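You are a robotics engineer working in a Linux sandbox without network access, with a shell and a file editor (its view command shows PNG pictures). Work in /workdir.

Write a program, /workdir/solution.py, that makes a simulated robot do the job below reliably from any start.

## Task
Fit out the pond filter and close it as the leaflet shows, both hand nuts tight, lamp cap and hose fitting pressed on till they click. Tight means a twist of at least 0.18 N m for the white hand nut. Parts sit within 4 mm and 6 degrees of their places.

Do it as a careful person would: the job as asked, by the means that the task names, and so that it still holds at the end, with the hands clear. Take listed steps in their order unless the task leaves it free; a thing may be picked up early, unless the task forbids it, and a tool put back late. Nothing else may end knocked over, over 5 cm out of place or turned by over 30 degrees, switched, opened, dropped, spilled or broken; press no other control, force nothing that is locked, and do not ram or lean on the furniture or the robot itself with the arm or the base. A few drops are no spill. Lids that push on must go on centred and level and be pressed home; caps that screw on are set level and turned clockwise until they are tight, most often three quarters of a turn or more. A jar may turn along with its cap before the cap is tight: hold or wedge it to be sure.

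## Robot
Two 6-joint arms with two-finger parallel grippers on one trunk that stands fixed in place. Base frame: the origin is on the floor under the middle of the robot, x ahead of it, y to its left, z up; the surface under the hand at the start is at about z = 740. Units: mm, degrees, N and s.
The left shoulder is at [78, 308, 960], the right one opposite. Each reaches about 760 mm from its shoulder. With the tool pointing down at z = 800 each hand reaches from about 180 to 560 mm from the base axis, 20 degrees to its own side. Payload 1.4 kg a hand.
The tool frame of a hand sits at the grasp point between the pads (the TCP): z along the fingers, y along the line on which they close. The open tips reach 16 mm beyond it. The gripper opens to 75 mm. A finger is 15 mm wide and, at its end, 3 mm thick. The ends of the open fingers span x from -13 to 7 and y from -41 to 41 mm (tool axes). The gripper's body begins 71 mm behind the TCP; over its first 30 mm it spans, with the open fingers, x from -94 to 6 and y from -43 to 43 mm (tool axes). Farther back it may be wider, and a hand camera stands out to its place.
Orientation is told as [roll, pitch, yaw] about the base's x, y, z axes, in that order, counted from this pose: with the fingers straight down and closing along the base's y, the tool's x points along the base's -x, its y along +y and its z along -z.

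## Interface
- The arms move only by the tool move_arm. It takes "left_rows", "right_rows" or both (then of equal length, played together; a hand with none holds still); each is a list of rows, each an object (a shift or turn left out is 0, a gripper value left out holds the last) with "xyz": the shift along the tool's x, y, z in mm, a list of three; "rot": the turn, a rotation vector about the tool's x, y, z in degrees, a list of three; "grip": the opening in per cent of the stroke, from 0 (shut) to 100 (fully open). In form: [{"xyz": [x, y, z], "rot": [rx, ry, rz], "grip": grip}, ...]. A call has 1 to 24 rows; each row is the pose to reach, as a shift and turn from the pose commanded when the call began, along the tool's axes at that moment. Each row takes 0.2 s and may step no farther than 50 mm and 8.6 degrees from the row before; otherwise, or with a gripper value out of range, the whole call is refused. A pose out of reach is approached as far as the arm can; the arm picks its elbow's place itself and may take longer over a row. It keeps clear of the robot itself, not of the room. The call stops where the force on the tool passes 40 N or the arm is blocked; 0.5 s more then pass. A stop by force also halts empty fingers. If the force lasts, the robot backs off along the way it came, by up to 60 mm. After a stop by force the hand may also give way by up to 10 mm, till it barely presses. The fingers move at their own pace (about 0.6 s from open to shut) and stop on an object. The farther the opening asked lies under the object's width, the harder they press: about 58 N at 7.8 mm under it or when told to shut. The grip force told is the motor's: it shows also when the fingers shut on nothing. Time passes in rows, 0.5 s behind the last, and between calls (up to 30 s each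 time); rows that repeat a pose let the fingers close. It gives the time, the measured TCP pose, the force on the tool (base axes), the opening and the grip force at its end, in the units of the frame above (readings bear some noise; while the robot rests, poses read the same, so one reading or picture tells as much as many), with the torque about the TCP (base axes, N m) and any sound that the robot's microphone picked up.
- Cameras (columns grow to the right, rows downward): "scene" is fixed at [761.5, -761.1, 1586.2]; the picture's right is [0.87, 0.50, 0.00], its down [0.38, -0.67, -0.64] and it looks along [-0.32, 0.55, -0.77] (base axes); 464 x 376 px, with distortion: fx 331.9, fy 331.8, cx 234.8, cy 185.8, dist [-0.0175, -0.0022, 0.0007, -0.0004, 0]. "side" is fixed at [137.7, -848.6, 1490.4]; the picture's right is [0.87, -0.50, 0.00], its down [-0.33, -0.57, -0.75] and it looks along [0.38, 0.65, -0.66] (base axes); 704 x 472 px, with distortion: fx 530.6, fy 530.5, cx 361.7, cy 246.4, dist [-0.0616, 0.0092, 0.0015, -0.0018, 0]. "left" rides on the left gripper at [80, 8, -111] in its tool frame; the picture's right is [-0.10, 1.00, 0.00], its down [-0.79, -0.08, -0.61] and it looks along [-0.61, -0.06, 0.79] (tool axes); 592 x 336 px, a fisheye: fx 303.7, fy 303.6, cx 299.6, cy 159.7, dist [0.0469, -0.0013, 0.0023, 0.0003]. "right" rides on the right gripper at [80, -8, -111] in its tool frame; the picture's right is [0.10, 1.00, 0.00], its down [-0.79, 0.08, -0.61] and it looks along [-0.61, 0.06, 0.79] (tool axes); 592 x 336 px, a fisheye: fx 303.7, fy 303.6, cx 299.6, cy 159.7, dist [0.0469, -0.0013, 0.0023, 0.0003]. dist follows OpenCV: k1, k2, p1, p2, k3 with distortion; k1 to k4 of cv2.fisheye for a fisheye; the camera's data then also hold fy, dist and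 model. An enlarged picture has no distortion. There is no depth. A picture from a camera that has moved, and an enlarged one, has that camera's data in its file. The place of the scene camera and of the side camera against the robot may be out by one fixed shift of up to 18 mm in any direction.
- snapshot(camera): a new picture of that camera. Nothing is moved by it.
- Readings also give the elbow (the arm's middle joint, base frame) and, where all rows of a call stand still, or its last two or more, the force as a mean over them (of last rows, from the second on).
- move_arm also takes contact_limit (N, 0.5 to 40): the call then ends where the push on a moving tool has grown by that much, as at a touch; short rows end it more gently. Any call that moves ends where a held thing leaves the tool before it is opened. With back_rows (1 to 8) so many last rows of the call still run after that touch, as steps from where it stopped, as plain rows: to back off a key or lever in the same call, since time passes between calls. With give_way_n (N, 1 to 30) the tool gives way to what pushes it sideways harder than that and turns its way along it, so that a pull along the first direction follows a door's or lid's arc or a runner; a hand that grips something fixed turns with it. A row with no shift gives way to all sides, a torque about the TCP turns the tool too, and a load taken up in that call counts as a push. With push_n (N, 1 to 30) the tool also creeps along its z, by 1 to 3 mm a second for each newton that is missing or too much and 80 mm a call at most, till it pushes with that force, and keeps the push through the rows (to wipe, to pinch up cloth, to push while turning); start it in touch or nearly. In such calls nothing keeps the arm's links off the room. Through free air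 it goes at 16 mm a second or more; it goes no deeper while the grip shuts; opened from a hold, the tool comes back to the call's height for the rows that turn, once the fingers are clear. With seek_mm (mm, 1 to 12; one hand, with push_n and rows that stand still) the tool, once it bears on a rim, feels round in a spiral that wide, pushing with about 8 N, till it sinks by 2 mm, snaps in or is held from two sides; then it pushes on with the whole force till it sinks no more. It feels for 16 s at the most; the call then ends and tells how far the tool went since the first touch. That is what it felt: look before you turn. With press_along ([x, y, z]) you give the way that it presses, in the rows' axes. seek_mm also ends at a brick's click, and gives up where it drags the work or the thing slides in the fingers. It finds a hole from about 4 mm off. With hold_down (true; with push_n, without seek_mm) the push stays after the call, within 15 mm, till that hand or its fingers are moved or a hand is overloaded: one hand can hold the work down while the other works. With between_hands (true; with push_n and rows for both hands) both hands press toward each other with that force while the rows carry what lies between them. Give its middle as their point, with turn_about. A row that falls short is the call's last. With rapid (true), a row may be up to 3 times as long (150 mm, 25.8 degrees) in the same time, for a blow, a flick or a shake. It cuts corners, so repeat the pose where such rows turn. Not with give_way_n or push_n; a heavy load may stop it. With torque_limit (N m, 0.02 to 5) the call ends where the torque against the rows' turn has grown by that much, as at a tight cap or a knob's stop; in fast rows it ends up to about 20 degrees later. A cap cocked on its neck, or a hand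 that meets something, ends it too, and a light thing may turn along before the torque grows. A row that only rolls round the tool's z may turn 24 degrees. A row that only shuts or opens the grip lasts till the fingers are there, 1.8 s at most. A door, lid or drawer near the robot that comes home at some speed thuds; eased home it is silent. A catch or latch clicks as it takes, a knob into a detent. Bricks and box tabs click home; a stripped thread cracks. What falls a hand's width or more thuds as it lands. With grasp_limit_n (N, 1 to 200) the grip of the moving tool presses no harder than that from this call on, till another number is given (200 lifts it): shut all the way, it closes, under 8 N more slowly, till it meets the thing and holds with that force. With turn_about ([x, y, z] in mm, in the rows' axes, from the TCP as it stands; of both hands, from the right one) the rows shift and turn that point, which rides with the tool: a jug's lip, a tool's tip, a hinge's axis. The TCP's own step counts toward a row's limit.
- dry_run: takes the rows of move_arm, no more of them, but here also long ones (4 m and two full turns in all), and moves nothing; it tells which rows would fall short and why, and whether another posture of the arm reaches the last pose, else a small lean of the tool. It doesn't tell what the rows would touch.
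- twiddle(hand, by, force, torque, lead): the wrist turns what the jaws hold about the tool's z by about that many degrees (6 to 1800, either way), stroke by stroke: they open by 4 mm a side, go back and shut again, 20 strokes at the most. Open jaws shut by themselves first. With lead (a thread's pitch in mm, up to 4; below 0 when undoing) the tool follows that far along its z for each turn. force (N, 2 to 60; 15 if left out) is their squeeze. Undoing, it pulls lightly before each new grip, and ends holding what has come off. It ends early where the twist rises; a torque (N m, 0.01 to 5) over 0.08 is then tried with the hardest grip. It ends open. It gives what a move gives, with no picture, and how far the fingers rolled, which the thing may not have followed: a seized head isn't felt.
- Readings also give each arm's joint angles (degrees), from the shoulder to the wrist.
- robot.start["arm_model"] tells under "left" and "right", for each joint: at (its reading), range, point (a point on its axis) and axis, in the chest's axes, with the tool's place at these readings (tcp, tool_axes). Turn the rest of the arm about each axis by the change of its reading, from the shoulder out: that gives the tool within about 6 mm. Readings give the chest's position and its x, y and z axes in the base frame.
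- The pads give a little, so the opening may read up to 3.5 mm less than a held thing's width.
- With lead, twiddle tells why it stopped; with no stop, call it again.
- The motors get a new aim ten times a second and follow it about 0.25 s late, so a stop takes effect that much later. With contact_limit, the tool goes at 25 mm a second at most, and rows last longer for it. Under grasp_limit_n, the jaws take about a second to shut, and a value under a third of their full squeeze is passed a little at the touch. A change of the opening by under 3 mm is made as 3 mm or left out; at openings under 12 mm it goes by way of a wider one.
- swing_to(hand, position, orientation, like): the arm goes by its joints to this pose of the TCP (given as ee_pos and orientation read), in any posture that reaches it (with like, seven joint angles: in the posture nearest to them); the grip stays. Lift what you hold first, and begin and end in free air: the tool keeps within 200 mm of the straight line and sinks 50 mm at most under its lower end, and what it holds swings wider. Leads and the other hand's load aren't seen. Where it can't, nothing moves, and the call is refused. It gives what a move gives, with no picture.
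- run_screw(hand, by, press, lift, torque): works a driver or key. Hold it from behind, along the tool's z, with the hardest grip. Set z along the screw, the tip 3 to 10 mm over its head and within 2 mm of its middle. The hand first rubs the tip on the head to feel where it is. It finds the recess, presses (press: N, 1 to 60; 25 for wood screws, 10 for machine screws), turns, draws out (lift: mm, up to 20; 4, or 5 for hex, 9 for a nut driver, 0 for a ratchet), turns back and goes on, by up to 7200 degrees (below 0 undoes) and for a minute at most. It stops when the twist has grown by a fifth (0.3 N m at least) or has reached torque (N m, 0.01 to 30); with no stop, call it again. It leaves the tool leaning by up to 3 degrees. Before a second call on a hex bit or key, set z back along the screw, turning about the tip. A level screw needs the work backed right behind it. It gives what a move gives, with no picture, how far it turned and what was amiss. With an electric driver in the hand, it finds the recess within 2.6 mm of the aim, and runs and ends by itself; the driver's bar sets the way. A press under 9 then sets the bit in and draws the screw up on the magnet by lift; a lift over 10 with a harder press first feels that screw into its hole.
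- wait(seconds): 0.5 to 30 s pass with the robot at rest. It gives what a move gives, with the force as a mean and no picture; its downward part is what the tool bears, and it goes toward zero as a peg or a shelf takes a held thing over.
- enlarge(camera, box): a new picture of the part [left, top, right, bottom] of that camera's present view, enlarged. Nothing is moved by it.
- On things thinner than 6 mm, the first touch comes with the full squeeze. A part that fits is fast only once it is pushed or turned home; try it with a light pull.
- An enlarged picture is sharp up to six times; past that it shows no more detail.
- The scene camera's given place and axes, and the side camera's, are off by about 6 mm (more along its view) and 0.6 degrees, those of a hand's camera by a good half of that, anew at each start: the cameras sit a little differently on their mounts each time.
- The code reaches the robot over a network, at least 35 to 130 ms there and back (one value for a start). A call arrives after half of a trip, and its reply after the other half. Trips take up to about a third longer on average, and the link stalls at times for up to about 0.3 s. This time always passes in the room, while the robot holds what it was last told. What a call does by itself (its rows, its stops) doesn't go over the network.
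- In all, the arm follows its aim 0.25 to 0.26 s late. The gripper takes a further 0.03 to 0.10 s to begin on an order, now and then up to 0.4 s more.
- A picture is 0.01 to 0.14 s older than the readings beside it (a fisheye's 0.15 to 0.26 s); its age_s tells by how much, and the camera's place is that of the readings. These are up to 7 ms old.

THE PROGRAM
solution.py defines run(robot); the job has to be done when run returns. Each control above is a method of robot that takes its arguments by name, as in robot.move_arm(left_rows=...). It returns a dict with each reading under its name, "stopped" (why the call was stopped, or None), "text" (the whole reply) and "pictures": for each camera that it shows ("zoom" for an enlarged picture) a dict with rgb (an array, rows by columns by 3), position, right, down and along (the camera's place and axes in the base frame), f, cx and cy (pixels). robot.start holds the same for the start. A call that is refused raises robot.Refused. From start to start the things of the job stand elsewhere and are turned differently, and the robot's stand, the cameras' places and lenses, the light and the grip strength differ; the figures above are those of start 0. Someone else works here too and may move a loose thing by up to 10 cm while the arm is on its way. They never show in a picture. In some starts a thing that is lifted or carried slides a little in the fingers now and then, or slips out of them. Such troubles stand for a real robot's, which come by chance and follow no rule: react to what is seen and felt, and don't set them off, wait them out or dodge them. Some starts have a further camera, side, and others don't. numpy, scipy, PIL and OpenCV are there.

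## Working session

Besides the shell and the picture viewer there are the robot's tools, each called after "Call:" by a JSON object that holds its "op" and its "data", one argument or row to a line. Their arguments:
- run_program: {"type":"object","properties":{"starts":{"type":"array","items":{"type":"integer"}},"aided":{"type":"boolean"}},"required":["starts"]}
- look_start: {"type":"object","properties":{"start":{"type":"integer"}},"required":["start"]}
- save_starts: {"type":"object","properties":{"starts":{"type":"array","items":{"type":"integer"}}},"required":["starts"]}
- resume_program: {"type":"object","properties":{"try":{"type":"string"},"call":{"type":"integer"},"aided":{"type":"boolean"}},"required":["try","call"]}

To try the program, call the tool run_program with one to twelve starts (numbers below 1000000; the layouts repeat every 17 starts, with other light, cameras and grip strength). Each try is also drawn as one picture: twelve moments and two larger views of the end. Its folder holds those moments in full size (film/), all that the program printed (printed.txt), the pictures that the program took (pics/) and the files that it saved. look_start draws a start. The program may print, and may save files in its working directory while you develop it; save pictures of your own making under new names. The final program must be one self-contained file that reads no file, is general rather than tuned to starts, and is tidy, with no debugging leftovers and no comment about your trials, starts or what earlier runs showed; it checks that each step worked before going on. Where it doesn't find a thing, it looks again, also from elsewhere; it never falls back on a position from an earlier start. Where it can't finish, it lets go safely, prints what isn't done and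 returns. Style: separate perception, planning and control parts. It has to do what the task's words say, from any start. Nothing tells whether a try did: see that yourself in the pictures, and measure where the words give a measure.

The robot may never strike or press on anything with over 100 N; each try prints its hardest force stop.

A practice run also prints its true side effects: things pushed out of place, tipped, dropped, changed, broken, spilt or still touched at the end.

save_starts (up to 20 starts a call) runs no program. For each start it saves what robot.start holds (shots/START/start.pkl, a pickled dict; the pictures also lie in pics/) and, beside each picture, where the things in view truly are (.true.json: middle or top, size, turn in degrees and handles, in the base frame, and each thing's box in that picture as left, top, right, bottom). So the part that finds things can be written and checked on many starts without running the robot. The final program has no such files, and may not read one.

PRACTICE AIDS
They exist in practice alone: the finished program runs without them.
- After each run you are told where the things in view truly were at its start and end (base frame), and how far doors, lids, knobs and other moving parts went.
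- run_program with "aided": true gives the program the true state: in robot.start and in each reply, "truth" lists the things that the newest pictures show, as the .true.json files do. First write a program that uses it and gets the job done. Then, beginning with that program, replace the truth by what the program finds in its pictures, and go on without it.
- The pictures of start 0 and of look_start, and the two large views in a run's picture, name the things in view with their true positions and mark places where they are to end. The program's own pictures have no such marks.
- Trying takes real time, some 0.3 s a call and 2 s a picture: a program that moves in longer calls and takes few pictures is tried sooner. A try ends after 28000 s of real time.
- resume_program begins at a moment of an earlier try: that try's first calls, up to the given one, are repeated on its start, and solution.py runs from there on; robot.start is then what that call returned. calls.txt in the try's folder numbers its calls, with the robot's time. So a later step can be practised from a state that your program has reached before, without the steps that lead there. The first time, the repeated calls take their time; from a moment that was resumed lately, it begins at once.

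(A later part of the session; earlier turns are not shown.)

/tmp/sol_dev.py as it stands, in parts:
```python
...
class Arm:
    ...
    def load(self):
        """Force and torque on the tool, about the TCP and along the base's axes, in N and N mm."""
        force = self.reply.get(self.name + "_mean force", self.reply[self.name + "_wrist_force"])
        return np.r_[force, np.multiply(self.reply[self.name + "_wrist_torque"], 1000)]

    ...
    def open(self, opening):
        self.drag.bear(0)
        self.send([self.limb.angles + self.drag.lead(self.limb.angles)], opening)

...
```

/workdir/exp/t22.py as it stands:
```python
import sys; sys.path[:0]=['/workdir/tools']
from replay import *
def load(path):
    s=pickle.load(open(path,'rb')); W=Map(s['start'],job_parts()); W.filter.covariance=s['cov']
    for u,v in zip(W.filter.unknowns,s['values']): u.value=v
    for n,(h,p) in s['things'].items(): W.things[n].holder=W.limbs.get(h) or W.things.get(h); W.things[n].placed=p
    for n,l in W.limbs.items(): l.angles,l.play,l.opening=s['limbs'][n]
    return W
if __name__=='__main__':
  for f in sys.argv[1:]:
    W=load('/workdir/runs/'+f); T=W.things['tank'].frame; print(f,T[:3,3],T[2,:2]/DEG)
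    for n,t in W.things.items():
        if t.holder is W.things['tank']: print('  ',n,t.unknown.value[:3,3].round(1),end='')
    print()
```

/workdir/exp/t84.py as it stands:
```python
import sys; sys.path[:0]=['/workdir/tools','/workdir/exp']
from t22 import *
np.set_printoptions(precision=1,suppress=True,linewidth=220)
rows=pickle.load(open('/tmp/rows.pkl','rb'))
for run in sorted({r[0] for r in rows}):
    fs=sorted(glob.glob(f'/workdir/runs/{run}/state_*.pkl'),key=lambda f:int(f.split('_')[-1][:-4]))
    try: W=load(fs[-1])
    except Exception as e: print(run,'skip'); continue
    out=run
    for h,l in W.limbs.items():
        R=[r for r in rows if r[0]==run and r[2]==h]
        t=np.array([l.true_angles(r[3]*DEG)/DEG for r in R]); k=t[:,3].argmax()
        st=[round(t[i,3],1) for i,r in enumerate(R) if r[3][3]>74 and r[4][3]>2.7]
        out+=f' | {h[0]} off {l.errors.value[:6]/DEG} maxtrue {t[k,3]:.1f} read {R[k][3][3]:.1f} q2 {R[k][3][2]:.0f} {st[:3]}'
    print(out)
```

```bash
cd /workdir; sed -i 's/        t=np.array(\[l.true/        if not R: continue\n        t=np.array([l.true/' exp/t84.py; python3 exp/t84.py 2>&1 | cut -c1-260; python3 - <<'E'
import pickle,collections
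rows=pickle.load(open('/tmp/rows.pkl','rb')); print(collections.Counter((r[0]) for r in rows))
E
```

```text
036_start46 | r off [0. 0. 0. 0. 0. 0.] maxtrue 71.6 read 71.5 q2 -39 []
038_start32 | l off [ 1.7 -1.   0.1 -0.4 -0.3  2.7] maxtrue 84.7 read 85.0 q2 -70 [] | r off [ 1.9 -0.8 -0.4 -3.4 -0.8 -0.8] maxtrue 81.6 read 85.1 q2 -34 []
038_start33 | l off [-0.1 -0.9  0.7 -1.5 -0.9 -2.4] maxtrue 82.2 read 83.6 q2 -5 [] | r off [-0.7  0.1 -0.9  0.4 -0.1 -0.1] maxtrue 84.0 read 83.6 q2 -6 []
038_start39 | l off [-1.1 -0.7  0.5  0.5  0.1 -2.2] maxtrue 84.7 read 84.3 q2 -37 [] | r off [-1.2  0.1 -0.5  4.1 -0.5 -0.2] maxtrue 88.1 read 83.9 q2 -5 [np.float64(84.5), np.float64(84.7), np.float64(83.2)]
038_start41 | l off [-1.4 -0.5  0.1 -0.8  2.  -2.2] maxtrue 84.1 read 84.9 q2 -47 [] | r off [-1.6 -0.6 -0.4  0.8  2.8 -3.8] maxtrue 87.6 read 86.8 q2 -36 []
038_start51 | l off [-1.  -1.   0.3 -2.2 -0.5  0.9] maxtrue 81.7 read 83.8 q2 -5 [] | r off [-1.   0.1 -0.3  0.7 -1.   1.7] maxtrue 85.0 read 84.3 q2 -53 []
038_start55 | l off [ 0.5 -0.1 -0.5 -1.7 -4.1 -2. ] maxtrue 84.6 read 86.1 q2 -69 [] | r off [-1.2 -0.6  0.1 -0.2 -0.3 -3.4] maxtrue 83.8 read 84.0 q2 -40 []
038_start59 | l off [-1.2 -0.6  0.2  0.8  1.3 -0.5] maxtrue 84.7 read 83.9 q2 -5 [] | r off [-1.  -0.2  0.2  2.8  0.8 -2. ] maxtrue 86.6 read 83.8 q2 -6 [np.float64(80.6)]
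038_start61 | l off [-2.3 -1.   0.1 -2.1  0.8  0. ] maxtrue 81.6 read 83.7 q2 -5 [] | r off [-2.  -0.2 -0.7  2.7  0.2 -2. ] maxtrue 86.5 read 83.7 q2 -28 []
038_start63 | l off [-1.1 -0.6 -0.1 -0.8  0.8 -0.5] maxtrue 83.6 read 84.4 q2 -6 [] | r off [ 0.1 -0.3  0.1  0.5 -2.2 -1.5] maxtrue 84.3 read 83.8 q2 -6 []
039_start40 | l off [-1.  -0.8 -0.1 -1.7  2.4 -2.5] maxtrue 84.7 read 86.4 q2 -53 [] | r off [-0.7 -0.6 -0.5 -0.3  0.2  2.2] maxtrue 83.2 read 83.5 q2 -6 []
039_start43 | l off [ 1.1 -0.3  0.5  2.1  0.7  0.4] maxtrue 85.9 read 83.8 q2 -5 [] | r off [ 0.7 -0.9  0.3 -1.1  1.3  1.2] maxtrue 82.9 read 84.0 q2 -6 []
039_start45 | l off [-1.3 -1.   0.7 -1.3 -1.  -0.6] maxtrue 82.5 read 83.7 q2 -5 [] | r off [-0.5  0.3 -0.4  3.3 -3.2 -0.5] maxtrue 87.3 read 84.0 q2 -6 [np.float64(83.7), np.float64(84.0)]
039_start47 | l off [-1.4 -0.7  0.4  0.4  2.3 -1.5] maxtrue 88.3 read 87.8 q2 -67 [] | r off [-1.5  0.1 -0.4  2.8  2.2 -0.4] maxtrue 86.4 read 83.6 q2 -5 []
039_start49 | l off [ 1.8 -1.1  0.3 -0.5 -0.3  2.5] maxtrue 86.0 read 86.4 q2 -68 [] | r off [ 2.  -0.7 -0.3 -3.3 -0.9 -0.7] maxtrue 81.3 read 84.6 q2 8 []
039_start52 | l off [-2.9 -1.   0.2 -3.6  1.5  3.1] maxtrue 81.5 read 85.0 q2 7 [] | r off [-2.3 -0.5  0.2  1.6  0.8 -1.7] maxtrue 85.4 read 83.8 q2 -5 []
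039_start53 | l off [-0.4 -0.1 -0.1 -1.1 -3.4 -3.2] maxtrue 83.0 read 84.1 q2 -56 [] | r off [-2.1  0.5 -0.5  2.9 -0.1 -1.3] maxtrue 86.5 read 83.6 q2 -5 []
039_start54 | l off [-1.6 -0.4 -0.  -2.2  1.5 -0.2] maxtrue 81.9 read 84.1 q2 -6 [] | r off [-1.4 -0.5 -0.1  0.5 -0.1  0.9] maxtrue 85.4 read 84.9 q2 -31 []
039_start65 | l off [-0.7 -0.2 -0.7  3.4  1.3  5.6] maxtrue 86.8 read 83.4 q2 -6 [] | r off [ 1.6 -1.9  1.9  1.3 -2.4 -1.2] maxtrue 87.6 read 86.3 q2 -32 []
041_start104 | l off [-0.5  0.2 -0.8 -0.9 -3.3 -3.2] maxtrue 82.8 read 83.6 q2 -5 [] | r off [-2.2  0.5 -0.4  2.8 -0.  -1.4] maxtrue 86.7 read 83.8 q2 -5 []
041_start106 | l off [ 0.4 -0.2 -0.4 -1.8 -4.1 -2. ] maxtrue 82.7 read 84.5 q2 -47 [] | r off [-1.2 -0.5 -0.2  0.1 -0.3 -3.5] maxtrue 83.7 read 83.5 q2 -5 []
041_start107 | l off [-1.1 -0.6  0.6  0.6  0.3 -2.2] maxtrue 84.2 read 83.5 q2 -5 [] | r off [-1.1 -0.2  0.7  3.6 -0.6  0.2] maxtrue 87.4 read 83.7 q2 -5 [np.float64(84.5), np.float64(83.8), np.float64(84.4)]
Counter({'038_start51': 1175, '039_start45': 1164, '038_start59': 1018, '038_start63': 1009, '039_start40': 980, '038_start39': 934, '039_start65': 921, '039_start43': 896, '039_start54': 894, '038_start32': 893, '038_start33': 889, '038_start61': 883, '039_start49': 871, '038_start55': 865, '039_start53': 840, '039_start52': 828, '041_start104': 817, '039_start47': 785, '038_start41': 776, '041_start106': 641, '041_start107': 117, '036_start46': 1})
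```

```bash
cd /workdir; cat src/c_things.py; python3 - <<'E'
import pickle, numpy as np
np.set_printoptions(precision=1,suppress=True,linewidth=220)
rows=pickle.load(open('/tmp/rows.pkl','rb'))
Q=np.array([r[3] for r in rows]); D=np.array([r[4] for r in rows])
print(Q.min(0),Q.max(0))
for r in rows:
    if abs(r[3][5])>108 and r[4][5]*np.sign(r[3][5])>1.8: print(r[:7])
print(sum(r[6] for r in rows))
for r in rows:
    if r[6]: print(r[0],r[1],r[3],r[4],[l[:150] for l in r[7].split('\n') if 'reach' in l])
E
```

```text
TABLE_Z, TABLE_SIZE = 740.0, np.array([712.0, 1218.0])
FLOOR, RIM, LID_TOP, THREAD_TOP, STUD_TOP = 8.0, 108.4, 113.4, 121.0, 128.0
STUD_X, INLET_X, OUTLET_X, ROW_Y = 142.0, -95.0, 84.0, 45.0
DIVIDER_XS = (-64.0, 41.0)
PAD_XS = (-44.5, -11.5, 21.5)
ALONG_X = rotation(Y * 90 * DEG)


def tank_shape():
    solids = [Box(both(125), both(75), (5.2, FLOOR), "tank"),
              Round(13.6, (125, 151), "black", pose((0, 0, 31.2), ALONG_X))]
    marks = [Box(both(75.1), (-75.1, -75), zs, material) for zs, material in (((32, 62), "label"), ((62, 82), "any"))]
    marks += [Round(10.5, (FLOOR, 21.2), "grey", at(OUTLET_X))]
    marks += [Round(radii, zs, "grey", at(INLET_X, y))
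              for radii, zs in ((4.05, (FLOOR, 34.6)), ((4.05, 1.85), (34.6, 40.4))) for y in (-ROW_Y, 0, ROW_Y)]
    for side in (-1, 1):
        solids += [Box(both(125), (70 * side, 75 * side), (5.2, 108), "tank"),
                   Box((120 * side, 125 * side), both(75), (5.2, 108), "tank"),
                   Blunt(both(155.9), (72 * side, 78.9 * side), (102.7, 109.2), "tank"),
                   Blunt((122 * side, 155.9 * side), both(78.9), (102.7, 109.2), "tank"),
                   Round(4, (109.2, 127.7), "steel", at(STUD_X * side))]
        ribs = [(x + 4 * way, 1.65, 96) for x in DIVIDER_XS for way in (-1, 1)] + [(-28, 2.6, 80), (5, 2.6, 80)]
        marks += [Box((x - half, x + half), (64.1 * side, 72 * side), (FLOOR, top), "tank") for x, half, top in ribs]
        socket = at(OUTLET_X, ROW_Y * side)
        marks += [Round(23.9, (FLOOR, 20), "tank", socket), mouth(21.4, 20, socket)]
    return Shape(solids, marks)


def lid_shape():
    return Shape([Box(both(156), both(79), (0, 5), "lid"),
                  Box(both(45), both(7.3), (5, 28.5), "lid"),
                  Round(15, (5, 12.2), "yellow", at(INLET_X)),
                  Round(16, (5, 16), "purple", at(OUTLET_X))],
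                 [mouth(10.5, 12.2, at(INLET_X)), mouth(12.5, 16, at(OUTLET_X))]
                 + [mouth(5, 5, at(x)) for x in both(STUD_X)])


def divider_shape(colour, slits):
    return Shape([Box(both(2), both(68.8), (0, 87.8), colour)],
                 [Box(both(2.1), both(52), slits, "any", sharp=False)])


def pad_shape(colour):
    return Shape([Box(both(12.7), both(68), (0, 3.5), "dark"),
                  Box(both(12.8), both(67.8), (3.5, 68.4), colour),
                  Box(both(4.8), both(68.2), (68.4, 72), "dark"),
                  Box(both(4.7), both(19.6), (72, 93), colour + " tab")])


def brush_shape():
    return Shape([Round(18.7, (0, 1.5), "black"), Round(18.6, (1.5, 64.5), "black", sharp=False),
                  Round(14, (64.5, 69), "black"), Round(11, (69, 69.8), "dark"),
                  Round(7.55, (69.8, 91.7), "white"), Round((7.55, 5.4), (91.7, 92), "white")])


def cartridge_shape(colour):
    return Shape([Round(21, (0, 8.3), colour), Round(20.7, (8.3, 62), "any", sharp=False),
                  Round(21, (62, 67), colour), Round(8, (67, 90.6), colour)])


def standpipe_shape():
    return Shape([Round(14.9, (0, 87.3), "pipe")], [mouth(10.8, 87.3)])


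def lamp_shape():
    return Shape([Round(7, (0, 81.6), "glass"), Round(12, (81.6, 105), "white")])


def nut_shape():
    angles = np.linspace(-22.5, 22.5, 7) * DEG
    radii, ways = 14.25 + 0.75 * np.cos(8 * angles), turns(Z, angles)[:, :, 0]
    rings = [(radii - inset)[:, None] * ways + z * Z for inset, z in ((0, 6), (0, 17), (1.45, 18.5))]
    lines = [pair for ring in rings for pair in zip(ring, ring[1:])]
    lobe = Solid(np.vstack(rings + [6 * Z, 18.5 * Z]), "white", lines)
    lobes = [lobe.moved(upright((0, 0, 0), yaw)) for yaw in np.arange(0, 360, 45) * DEG]
    return Shape([Round(8.4, (0, 6), "any")] + lobes, [mouth(4.1, 18.5)])


def cap_shape():
    return Shape([Round(19.9, (0, 30), "purple"), Round((19.9, 17.9), (30, 32), "purple")])


def fitting_shape():
    barbs = [Round((11.7, 10.4), zs, "yellow") for zs in ((26.2, 33.2), (33.2, 40.2), (40.2, 48))]
    body = [Round(10, (0, 12), "yellow"), Round(17, (12, 18), "yellow"), Round(10.6, (18, 26.2), "yellow")]
    return Shape(body + barbs, [mouth(7.2, 0), mouth(7, 48)])


def rack_shape():
    rails = [Box((x + 2.7 * side, x + 10 * side), both(49.8), (7.7, 29.7), "rack")
             for x in both(22) for side in (-1, 1)]
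    return Shape([Box(both(36), (-128, 72), (0, 7.7), "rack"), Round(12.8, (7.7, 33.4), "rack", at(0, -110))] + rails)


def leaflet_shape():
    board = pose((0, 0, 3), rotation(Y * 30 * DEG))
    return Shape([Box((0, 188), both(208.5), (0, 3), "label"), Box((0, 3), both(208.5), (0, 301), "label", board)],
                 [Box((-0.1, 0), both(199), (10, 268), "any", board, sharp=False)])


def table_shape():
    """The table, with its origin on the middle of its top, its two posts and the fence to its left."""
    posts = [Box((295, 356), (545 * side, 609 * side), (0, 1200), "any", sharp=False) for side in (-1, 1)]
    fence = Box((-900, 900), (680, 720), (-700, 1200), "any", sharp=False)
    return Shape([Box(*map(both, TABLE_SIZE / 2), (-30, 0), "wood"), fence] + posts)


BARE_TABLE = Shape([Box((190, 800), both(500), (TABLE_Z - 30, TABLE_Z), "wood", sharp=False)])


# Where the fingers may close on a part: along the y of a frame. With the part's width there, a cost,
# and how much nearer to their tips than the middle of the pads they take it.
Hold = collections.namedtuple("Hold", "frame width cost retreat", defaults=[0])


class Part:
    """A kind of thing. Its symmetry is the number of turns about its z that leave it the same (0: any).

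    Pinches are holds that are only good enough to get it out of a cramped place.
    """

    def __init__(self, shape, symmetry=1, holds=(), squeeze=40, weight=0.4, yaws=None, pinches=()):
        self.shape, self.symmetry, self.squeeze, self.weight, self.yaws = shape, symmetry, squeeze, weight, yaws
        self.holds, self.pinches = holds, pinches
        self.twins = self.twins_among(24)

    def twins_among(self, count):
        """The turns that leave it the same; so many of them if it is round."""
        return np.array([upright((0, 0, 0), yaw) for yaw in np.arange(0, 360, 360 / (self.symmetry or count)) * DEG])

    @property
    def rest_numbers(self):
        """Which of its shape's rests it may be found in."""
        return range(len(self.shape.rests) if self.holds else 1)

    def has_heading(self, frame):
        return self.symmetry > 0 or abs(frame[2, 2]) < 0.9

    def distinct_yaws(self, rest, step=10):
        if self.yaws is not None or not self.has_heading(rest):
            return np.zeros(1) if self.yaws is None else self.yaws
        return np.arange(0, 360 / (self.symmetry if abs(rest[2, 2]) > 0.9 else 1), step) * DEG


def on_axis(*rows):
    return [Hold(pose(Z * z), *rest) for z, *rest in rows]


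def job_parts():
    """The things of the job, in the order in which they are best searched for."""
    across = 90 * DEG
    tab = [Hold(upright((0, 0, 85), across), 10, 0), Hold(pose((0, 0, 85)), 40, 1.5)]
    edge = [Hold(upright((0, y, 78), across), 4, abs(y) / 25) for y in (-30, 0, 30)]
    handle = [Hold(upright((x, 0, 19), yaw), 15, abs(x) / 12) for x in (-18, 0, 18) for yaw in (0, np.pi)]
    cage = on_axis((82, 16, 0), (52, 42, 1.5))
    ends = [Hold(pose((0, 0, 24), rotation(X * across)), 48, 2, 4.5)]
    pinches = on_axis((15, 34, 1, 7), (10, 34, 2, 7), (20, 34, 2.5, 7), (30, 23, 1.5, 7), (2, 20, 2.5, 7))
    fitting = Part(fitting_shape(), 0, on_axis((33, 23, 0), (39, 23, 0, 4.5), (15, 34, 1), (4, 20, 1)) + ends,
                   pinches=pinches)
    brush = Part(brush_shape(), 0, on_axis((83, 15, 0)))
    nut = Part(nut_shape(), 8, [Hold(upright((0, 0, z), yaw * DEG), 30, cost + yaw / 30)
                                for z, cost in ((15.5, 0), (18, 0.7)) for yaw in (0, 22.5)])
    return {"table": Part(table_shape()), "tank": Part(tank_shape()), "lid": Part(lid_shape(), 1, handle, 58, 2.2),
            "leaflet": Part(leaflet_shape(), yaws=np.arange(-25, 26, 5) * DEG),
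            **{colour + " pad": Part(pad_shape(colour), 2, tab) for colour in ("blue", "red", "green")},
            **{colour + " cartridge": Part(cartridge_shape(colour), 0, cage) for colour in ("orange", "purple")},
            "rack": Part(rack_shape()), "yellow divider": Part(divider_shape("yellow", (6, 42)), 2, edge),
            "white divider": Part(divider_shape("white", (44, 80)), 2, edge),
            "lamp": Part(lamp_shape(), 0, on_axis((104.5, 24, 0))),
            "brush 1": brush, "brush 2": brush, "brush 3": brush,
            "standpipe": Part(standpipe_shape(), 0, on_axis((78, 30, 0), (55, 30, 1), (33, 30, 1), (10, 30, 1))),
            "lamp cap": Part(cap_shape(), 0, on_axis((20, 40, 0), (13, 40, 0.5))),
            "hose fitting": fitting, "nut 1": nut, "nut 2": nut}


IN_RACK = {"yellow divider": (-22, 0, 7.7), "white divider": (22, 0, 7.7), "lamp": (0, -110, 7.7)}
[ -71.   -27.8  -73.9  -84.5  -60.5 -114.6] [ 74.6  82.   73.6  87.8  57.3 114.9]
('039_start52', 554, 'right', array([ 31.2,  47.2, -44.3,  80.5,  -0. , 112.2]), array([ 0.5,  1.6, -3.7,  1.4,  1.4,  2. ]), array([-0. , -0.1,  0. ]), False)
4
041_start107 141 [ 38.7  53.1 -52.   81.2   0.1  38.9] [ 0.2  2.8 -5.   6.4  0.6  0.1] ['right hand out of reach, approached as far as the arm can: row 5 (row 5: joint 4 at its end (1 is at the shoulder); short by 4.0 mm and 1.0 degrees)']
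041_start107 144 [ 38.9  53.4 -52.9  81.5  -0.   39. ] [  0.    4.8 -16.3   8.5  -0.3   0.2] ['right hand out of reach, approached as far as the arm can: row 4 (row 4: joint 4 at its end (1 is at the shoulder); short by 7.0 mm and 0.0 degrees)']
041_start107 147 [ 39.   53.4 -52.8  81.5  -0.   39. ] [ -0.    3.9 -14.3   7.4  -0.1   0.1] ['right hand out of reach, approached as far as the arm can: row 3 (row 3: joint 4 at its end (1 is at the shoulder); short by 6.0 mm and 0.0 degrees)']
041_start107 150 [ 39.   53.6 -53.1  81.4  -0.   39. ] [ -0.1   4.8 -16.    8.6  -0.1   0.1] ['right hand out of reach, approached as far as the arm can: row 2 (row 2: joint 4 at its end (1 is at the shoulder); short by 5.0 mm and 0.0 degrees)']
```

```bash
cd /workdir; cat tools/ed.py; grep -n "def rests" -A28 src/b_solids.py; grep -n "free_spots\|spare_stations\|rim_points\|measure_holder" src/*.py; sed -n '/^def review/,/^$/p' src/g_search.py; ls exp | tr '\n' ' '
```

```text
def sub(path, old, new, count=1):
    path = path if "/" in path else "/workdir/src/" + path
    s = open(path).read(); assert old in s, (path, old); open(path, "w").write(s.replace(old, new, count))
def between(path, start, end, new):
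    """replaces from the start marker up to (not including) the end marker (None: to the end of the file)"""
    path = path if "/" in path else "/workdir/src/" + path
    s = open(path).read(); a = s.index(start); b = s.index(end, a + 1) if end else len(s)
    open(path, "w").write(s[:a] + new + s[b:])
135:    def rests(self):
136-        """The poses, standing first, in which it can lie on a top when it is tipped about its y."""
137-        profile, centre = self.corners[:, ::2], self.weight_centre[::2]
138-        hull, result = ConvexHull(profile), [np.eye(4)]
139-        for ends, (x, z, offset) in sorted(zip(hull.simplices, hull.equations), key=lambda side: side[1][1]):
140-            along = (profile[ends] - centre) @ [z, -x]
141-            if x > -1e-6 and z > -0.5 and min(along.max(), -along.min()) > max(2, -0.1 * (centre @ [x, z] + offset)):
142-                result.append(pose(-offset * Z, rotation(Y * np.arctan2(x, -z))))
143-        return result
144-
145-
146-def at(x, y=0.0):
147-    return pose((x, y, 0))
148-
149-
150-def both(half):
151-    return -half, half
152-
153-
154-def mouth(radius, z, frame=np.eye(4)):
155-    return Round(radius, (z - 0.05, z + 0.05), "any", frame)
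156-
src/h_plan.py:296:def free_spots(world, thing, rest_numbers):
src/h_plan.py:392:            ways.add(spare_stations(world.things, thing.name) + free_spots(world, thing, rest_numbers))
src/h_tasks.py:31:def spare_stations(things, name):
src/k_handling.py:93:            elif self.measure_holder(picture, True) is False:
src/k_handling.py:128:            points = np.vstack([apply(thing.frame, thing.shape.corners[::7]), self.rim_points()])
src/k_handling.py:134:    def rim_points(self):
src/k_handling.py:141:        return self.rig.shoot(limb, np.vstack([points, self.rim_points()]) if self.station.holder else points)
src/k_handling.py:143:    def measure_holder(self, picture, stirred):
src/k_handling.py:156:                holder_seen.append(self.measure_holder(pictures[-1], not seen))
src/k_handling.py:259:                self.measure_holder(picture, viewer is self.limb)
src/k_screwing.py:38:        self.measure_holder(picture, True)
src/l_job.py:107:                for station in free_spots(self.world, thing, [0])[:1]:
src/l_job.py:139:            for station in free_spots(self.world, thing, [number]):
def review(world, pictures, lost, middle, stations=()):
    """Finds a lost thing near a place or at one of the stations, and whatever else has been moved there."""
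    lost.placed = False
    if not pictures:
        return False
    moved = [thing for thing in world.things.values()
             if thing.known and not thing.holder and thing.name != "table"
             and max(world.areas(pictures, thing)) > 12 * thing.shape.radius + 200
             and judge(world, pictures, thing, thing.frame) < 0.42]
    for thing in moved:
        thing.placed = False
    search = Search(world, pictures, middle[:2] - 260, middle[:2] + 260)
    for thing in moved:
        if not search.find(thing, thing.part.rest_numbers, 0.55):
            thing.placed = True
    options = [(judge(world, pictures, lost, station.frame) + 0.05, station.holder, station.frame)
               for station in stations]
    merit, frame = search.best(lost, lost.part.rest_numbers)
    merit, holder, frame = max(options + [(merit, None, frame)], key=lambda option: option[0])
    note("review", [thing.name for thing in moved], [round(float(option[0]), 2) for option in options], merit, None if frame is None else frame[:3, 2:].T.ravel())
    if merit > 0.52:
        search.enter(lost, frame)
        world.hand_over(lost, holder, spread(0.3, 0.3))
    if world.things["tank"] in moved + [lost] and world.things["tank"].placed:
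        turn_if_reversed(world, pictures, world.things["tank"])
    return lost.placed

base.py e1.py e2.py e3.py e4.py e5.py e6.py e7.py e8.py s1.py s2.py s3.py s4.py s5.py s_dry.py s_j4.py s_roll.py shapes1.py t1.py t10.py t11.py t12.py t13.py t14.py t15.py t16.py t17.py t18.py t19.py t2.py t20.py t21.py t22.py t23.py t24.py t25.py t26.py t27.py t28.py t2b.py t3.py t30.py t31.py t32.py t33.py t34.py t35.py t36.py t37.py t38.py t39.py t4.py t40.py t41.py t42.py t43.py t44.py t45.py t46.py t47.py t48.py t5.py t50.py t51.py t52.py t53.py t54.py t55.py t56.py t57.py t58.py t59.py t6.py t60.py t61.py t62.py t63.py t64.py t65.py t66.py t67.py t68.py t69.py t7.py t70.py t71.py t72.py t73.py t74.py t75.py t76.py t77.py t78.py t79.py t8.py t80.py t81.py t82.py t83.py t84.py t9.py 
```

```bash
cd /workdir; cat src/g_search.py
```

```text
# ======================================================================================
# Perception: searching for things
# ======================================================================================

CELL = np.array([6.0, 6.0, 9.0])
LEVELS = 13


def resting(frame, shift, yaw, lean=0.2):
    """Covariance of a thing that rests on something level, in the thing's own axes."""
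    turn = np.kron(np.eye(2), frame[:3, :3])
    return turn.T @ spread((shift, shift, 0.3), (lean, lean, yaw)) @ turn


def agreement(picture, shape, frame, others):
    """How well the colours fit where the picture should show the shape, and how many pixels that is."""
    corners = apply(inverse(picture.frame) @ frame, shape.corners)
    pixels = picture.pixels(corners)
    low, high = np.clip(pixels.min(0), 0, picture.size - 1), np.clip(pixels.max(0), 0, picture.size - 1)
    if (high - low).min() < 4 or corners[:, 2].max() < 30:
        return 0.0, 0.0
    pixels = low + picture.grid(20) / picture.size * (high - low)
    _, material, _, owner = picture.cast([(shape, frame)] + others, pixels)
    own = (owner == 0) & (material != ANY)
    if own.sum() < 6:
        return 0.0, 0.0
    fits = likeness(picture.sample(picture.rgb, pixels[None, own])[0], material[own])
    shares = np.bincount(material[own])[material[own]] ** -0.5
    return float(np.average(np.minimum(fits / 0.6, 1), weights=shares)), own.mean() * (high - low).prod()


def judge(world, pictures, thing, frame, most=3):
    """The merit of a guess at a resting thing's pose, once it is fitted in the pictures that show most of it."""
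    shape = world.whole(thing)
    others = {picture: world.bodies(picture, thing, riders=False) for picture in pictures}
    areas = {picture: agreement(picture, shape, frame, others[picture])[1] for picture in pictures}
    best = [picture for picture in sorted(areas, key=areas.get, reverse=True)[:most] if areas[picture] > 150]
    merits, own = [], resting(frame, 4 + shape.radius / 25, 7 * thing.part.has_heading(frame)) + MODEL_NOISE
    for picture in best:
        camera = world.filter.doubt(picture.camera.estimate().inverse() @ Estimate(frame))
        fit = Fit(picture, shape, frame, own + camera, others[picture])
        merits.append(fit.support * agreement(picture, shape, fit.frame, others[picture])[0])
    return np.average(merits, weights=[areas[picture] ** 0.5 for picture in best]) if best else 0.0


@functools.lru_cache(maxsize=32)
def template(shape, rest_number):
    """Points with materials and weights: for the resting shape's inside and, below zero, for the air round it."""
    rng, rest = np.random.default_rng(0), shape.rests[rest_number]
    corners = apply(rest, shape.corners)
    points = rng.uniform(corners.min(0) - (18, 18, 0), corners.max(0) + (18, 18, 0), (30000, 3))
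    points = points[points[:, 2] < LEVELS * CELL[2]]
    local, materials = apply(inverse(rest), points), np.full(len(points), ANY)
    for solid in shape.solids:
        materials[solid.distance(local) < 0] = MATERIAL_INDEX[solid.material]
    gaps = Solid(corners, "any").distance(points)
    air = np.flatnonzero((gaps > 7) & (gaps < 18))
    rows = []
    for material in set(materials) - {ANY}:
        own = np.flatnonzero(materials == material)
        own = own[:int(60 * (len(own) / (materials != ANY).sum()) ** 0.5)]
        if len(own) > 3:
            nearest = np.linalg.norm(points[air[:1500], None] - points[own], axis=2).argmin(0)
            rows += [(points[own], material, 1.0), (points[air[nearest]], material, -0.7)]
    total = sum(len(some) for some, _, weight in rows if weight > 0)
    return [(some, material, weight / total) for some, material, weight in rows]


class Sight:
    """A coarse copy of a picture, with what the map expects in it and where a grid's points fall."""

    COUNT = 197

    def __init__(self, picture, points, bodies):
        self.picture, self.pixels = picture, picture.grid(self.COUNT)
        self.colours = cv2.resize(picture.rgb, (self.COUNT,) * 2, interpolation=cv2.INTER_AREA).reshape(-1, 3)
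        self.depth, self.novelty = np.full(len(self.pixels), np.inf), np.full(len(self.pixels), 0.5)
        local = apply(inverse(picture.frame), points).astype(np.float32)
        pixels = picture.pixels(local)
        cells = np.clip(pixels / picture.size * self.COUNT, 0, self.COUNT - 1).astype(np.int32)
        self.index = cells[:, 1] * self.COUNT + cells[:, 0]
        self.distance = np.where(picture.shows(pixels) & (local[:, 2] > 30), np.linalg.norm(local, axis=1), 1e9)
        self.expect(bodies)

    def expect(self, bodies):
        depth, material, _, _ = self.picture.cast(bodies, self.pixels)
        nearer = depth < self.depth
        self.depth[nearer] = depth[nearer]
        self.novelty[nearer] = np.where(material[nearer] == ANY, 0.5,
                                        1 - 0.8 * likeness(self.colours[nearer], material[nearer]))
        self.weight = ((self.distance < np.minimum(self.depth[self.index] + 4, 1e4)) * 400 / self.distance).astype("f4")

    def evidence(self, material):
        return (likeness(self.colours, material) * self.novelty).astype("f4")[self.index] * self.weight


class Search:
    """Looks in some pictures for things that rest on the table, between two of its corners."""

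    def __init__(self, world, pictures, low=(90, -760), high=(900, 760), floor=TABLE_Z):
        self.world, self.pictures = world, pictures
        self.origin = np.r_[low, floor]
        self.counts = np.r_[np.subtract(high, low) / CELL[:2] + 1, LEVELS].astype(int)
        points = self.origin + (np.indices(self.counts).reshape(3, -1).T + (0, 0, 0.5)) * CELL
        self.sights = [Sight(picture, points, world.bodies(picture)) for picture in pictures]

    def volume(self, material):
        total = sum(sight.evidence(material) for sight in self.sights)
        return ((total + 0.03) / (sum(sight.weight for sight in self.sights) + 0.3)).reshape(self.counts)

    def proposals(self, part, shape, rest_numbers, count=4):
        """The likeliest poses, the best first."""
        margin = int(2 * shape.radius / CELL[0]) + 5
        volumes, found = {}, []
        for number in rest_numbers:
            rest = shape.rests[number]
            yaws = part.distinct_yaws(rest)
            scores = np.zeros((len(yaws), *self.counts[:2]), "f4")
            for points, material, weight in template(shape, number):
                if material not in volumes:
                    volumes[material] = np.pad(self.volume(material).transpose(2, 0, 1),
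                                               ((0, 0), (margin, margin), (margin, margin)))
                for score, turn in zip(scores, turns(Z, yaws)):
                    for i, j, k in np.floor(points @ turn.T / CELL + (margin + 0.5, margin + 0.5, 0)).astype(int):
                        score += weight * volumes[material][k, i:i + self.counts[0], j:j + self.counts[1]]
            for _ in range(count):
                which, i, j = np.unravel_index(scores.argmax(), scores.shape)
                found.append((scores[which, i, j], upright(self.origin + CELL * (i, j, 0), yaws[which]) @ rest))
                alike = abs(wrapped(yaws - yaws[which])) < 50 * DEG
                scores[alike, max(i - 4, 0):i + 5, max(j - 4, 0):j + 5] = -1
        found.sort(key=lambda entry: -entry[0])
        return [frame for score, frame in found if score > max(0.06, 0.6 * found[0][0])][:2 * count]

    def best(self, thing, rest_numbers=(0,)):
        """The merit and the pose of the proposal that fits best."""
        shape = self.world.whole(thing)
        judged = [(judge(self.world, self.pictures, thing, frame), frame)
                  for frame in self.proposals(thing.part, shape, rest_numbers)]
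        note("merits", thing.name, [round(float(entry[0]), 2) for entry in judged])
        return max(judged, key=lambda entry: entry[0], default=(0, None))

    def enter(self, thing, frame):
        shape = self.world.whole(thing)
        self.world.put(thing, frame, resting(frame, 7 + shape.radius / 25, 8 * thing.part.has_heading(frame)))
        self.world.observe_in(self.pictures, thing, shape)
        for sight in self.sights:
            sight.expect([(shape, thing.frame)])

    def find(self, thing, rest_numbers=(0,), least=0.5):
        """Puts a thing that isn't on the map where it fits best, if it fits well enough anywhere."""
        merit, frame = self.best(thing, rest_numbers)
        if merit > least:
            self.enter(thing, frame)
        return merit > least

    def find_table(self):
        """Finds the table by its far and its right edge, where the wood ends. Tells whether its edges agree."""
        wood = sum(likeness(sight.colours, MATERIAL_INDEX["wood"])[sight.index] * sight.weight
                   for sight in self.sights).reshape(self.counts)[..., 0]
        seen = sum(sight.weight for sight in self.sights).reshape(self.counts)[..., 0]
        table, step = self.world.things["table"], np.r_[[1.0] * 6, [-1.0] * 6]
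        edges = []
        for axis, sign in ((0, -1), (1, 1)):
            profile = wood.sum(1 - axis) / (seen.sum(1 - axis) + 1)
            rise = sign * np.convolve(profile, step, "valid")
            half = slice(len(rise) * 2 // 3, None) if sign < 0 else slice(0, len(rise) // 4)
            edges.append(self.origin[axis] + CELL[axis] * (np.arange(len(rise))[half][rise[half].argmax()] + 5.5))
        frame = upright((edges[0] - TABLE_SIZE[0] / 2, edges[1] + TABLE_SIZE[1] / 2, TABLE_Z))
        self.world.put(table, frame, spread((10, 10, 0.1), (0.02, 0.02, 1.5)))
        fits = self.world.observe_in(self.pictures, table)
        return bool(fits) and np.median([fit.support for fit in fits]) > 0.5


def turn_if_reversed(world, pictures, thing):
    """Turns a thing end for end on the map if the pictures bear that out better."""
    merits = np.zeros(2)
    for picture in pictures:
        others = world.bodies(picture, thing)
        for k, frame in enumerate((thing.frame, thing.frame @ upright((0, 0, 0), np.pi))):
            colours, area = agreement(picture, thing.shape, frame, others)
            if area > 1000:
                merits[k] += colours * Fit(picture, thing.shape, frame, spread(1, 0.3), others).support * area ** 0.5
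    if merits[1] > merits[0]:
        world.filter.assign(thing.unknown, thing.unknown.estimate() @ Estimate(upright((0, 0, 0), np.pi)))


def find_tank(world, pictures):
    """Looks for the tank in single pictures, as the arms may not be calibrated yet, and tries it in all."""
    tank, found = world.things["tank"], []
    greens = [likeness(picture.rgb[::8, ::8], MATERIAL_INDEX["tank"]).mean() for picture in pictures]
    for k in np.argsort(greens)[::-1][:5]:
        search = Search(world, [pictures[k]])
        merit, frame = search.best(tank)
        if merit > 0.55:
            found.append((min(merit, judge(world, pictures, tank, frame, 5) + 0.1), search, frame))
        if found and found[-1][0] > 0.85:
            break
    merit, search, frame = max(found, key=lambda entry: entry[0], default=(0, None, None))
    if merit > 0.62:
        search.enter(tank, frame)
        for limb in sorted(world.limbs.values(), key=lambda limb: limb is not search.pictures[0].limb):
            world.observe_in([picture for picture in pictures if picture.limb is limb], tank, world.whole(tank))
        turn_if_reversed(world, pictures, tank)
    return tank.known


def review(world, pictures, lost, middle, stations=()):
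    """Finds a lost thing near a place or at one of the stations, and whatever else has been moved there."""
    lost.placed = False
    if not pictures:
        return False
    moved = [thing for thing in world.things.values()
             if thing.known and not thing.holder and thing.name != "table"
             and max(world.areas(pictures, thing)) > 12 * thing.shape.radius + 200
             and judge(world, pictures, thing, thing.frame) < 0.42]
    for thing in moved:
        thing.placed = False
    search = Search(world, pictures, middle[:2] - 260, middle[:2] + 260)
    for thing in moved:
        if not search.find(thing, thing.part.rest_numbers, 0.55):
            thing.placed = True
    options = [(judge(world, pictures, lost, station.frame) + 0.05, station.holder, station.frame)
               for station in stations]
    merit, frame = search.best(lost, lost.part.rest_numbers)
    merit, holder, frame = max(options + [(merit, None, frame)], key=lambda option: option[0])
    note("review", [thing.name for thing in moved], [round(float(option[0]), 2) for option in options], merit, None if frame is None else frame[:3, 2:].T.ravel())
    if merit > 0.52:
        search.enter(lost, frame)
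        world.hand_over(lost, holder, spread(0.3, 0.3))
    if world.things["tank"] in moved + [lost] and world.things["tank"].placed:
        turn_if_reversed(world, pictures, world.things["tank"])
    return lost.placed


def chart(world, pictures, thorough=False):
    """Looks in the pictures for all that isn't on the map yet; if thorough, also for what has fallen over."""
    things = world.things
    if not (pictures and (things["tank"].known or find_tank(world, pictures))):
        return
    search = Search(world, pictures, high=(980, 760))
    for thing in things.values():
        if not thing.placed and thing is not things["table"]:
            search.find(thing, thing.part.rest_numbers if thorough or thing.name == "hose fitting" else (0,))
    if not things["table"].known:
        things["table"].placed = search.find_table() or thorough
```

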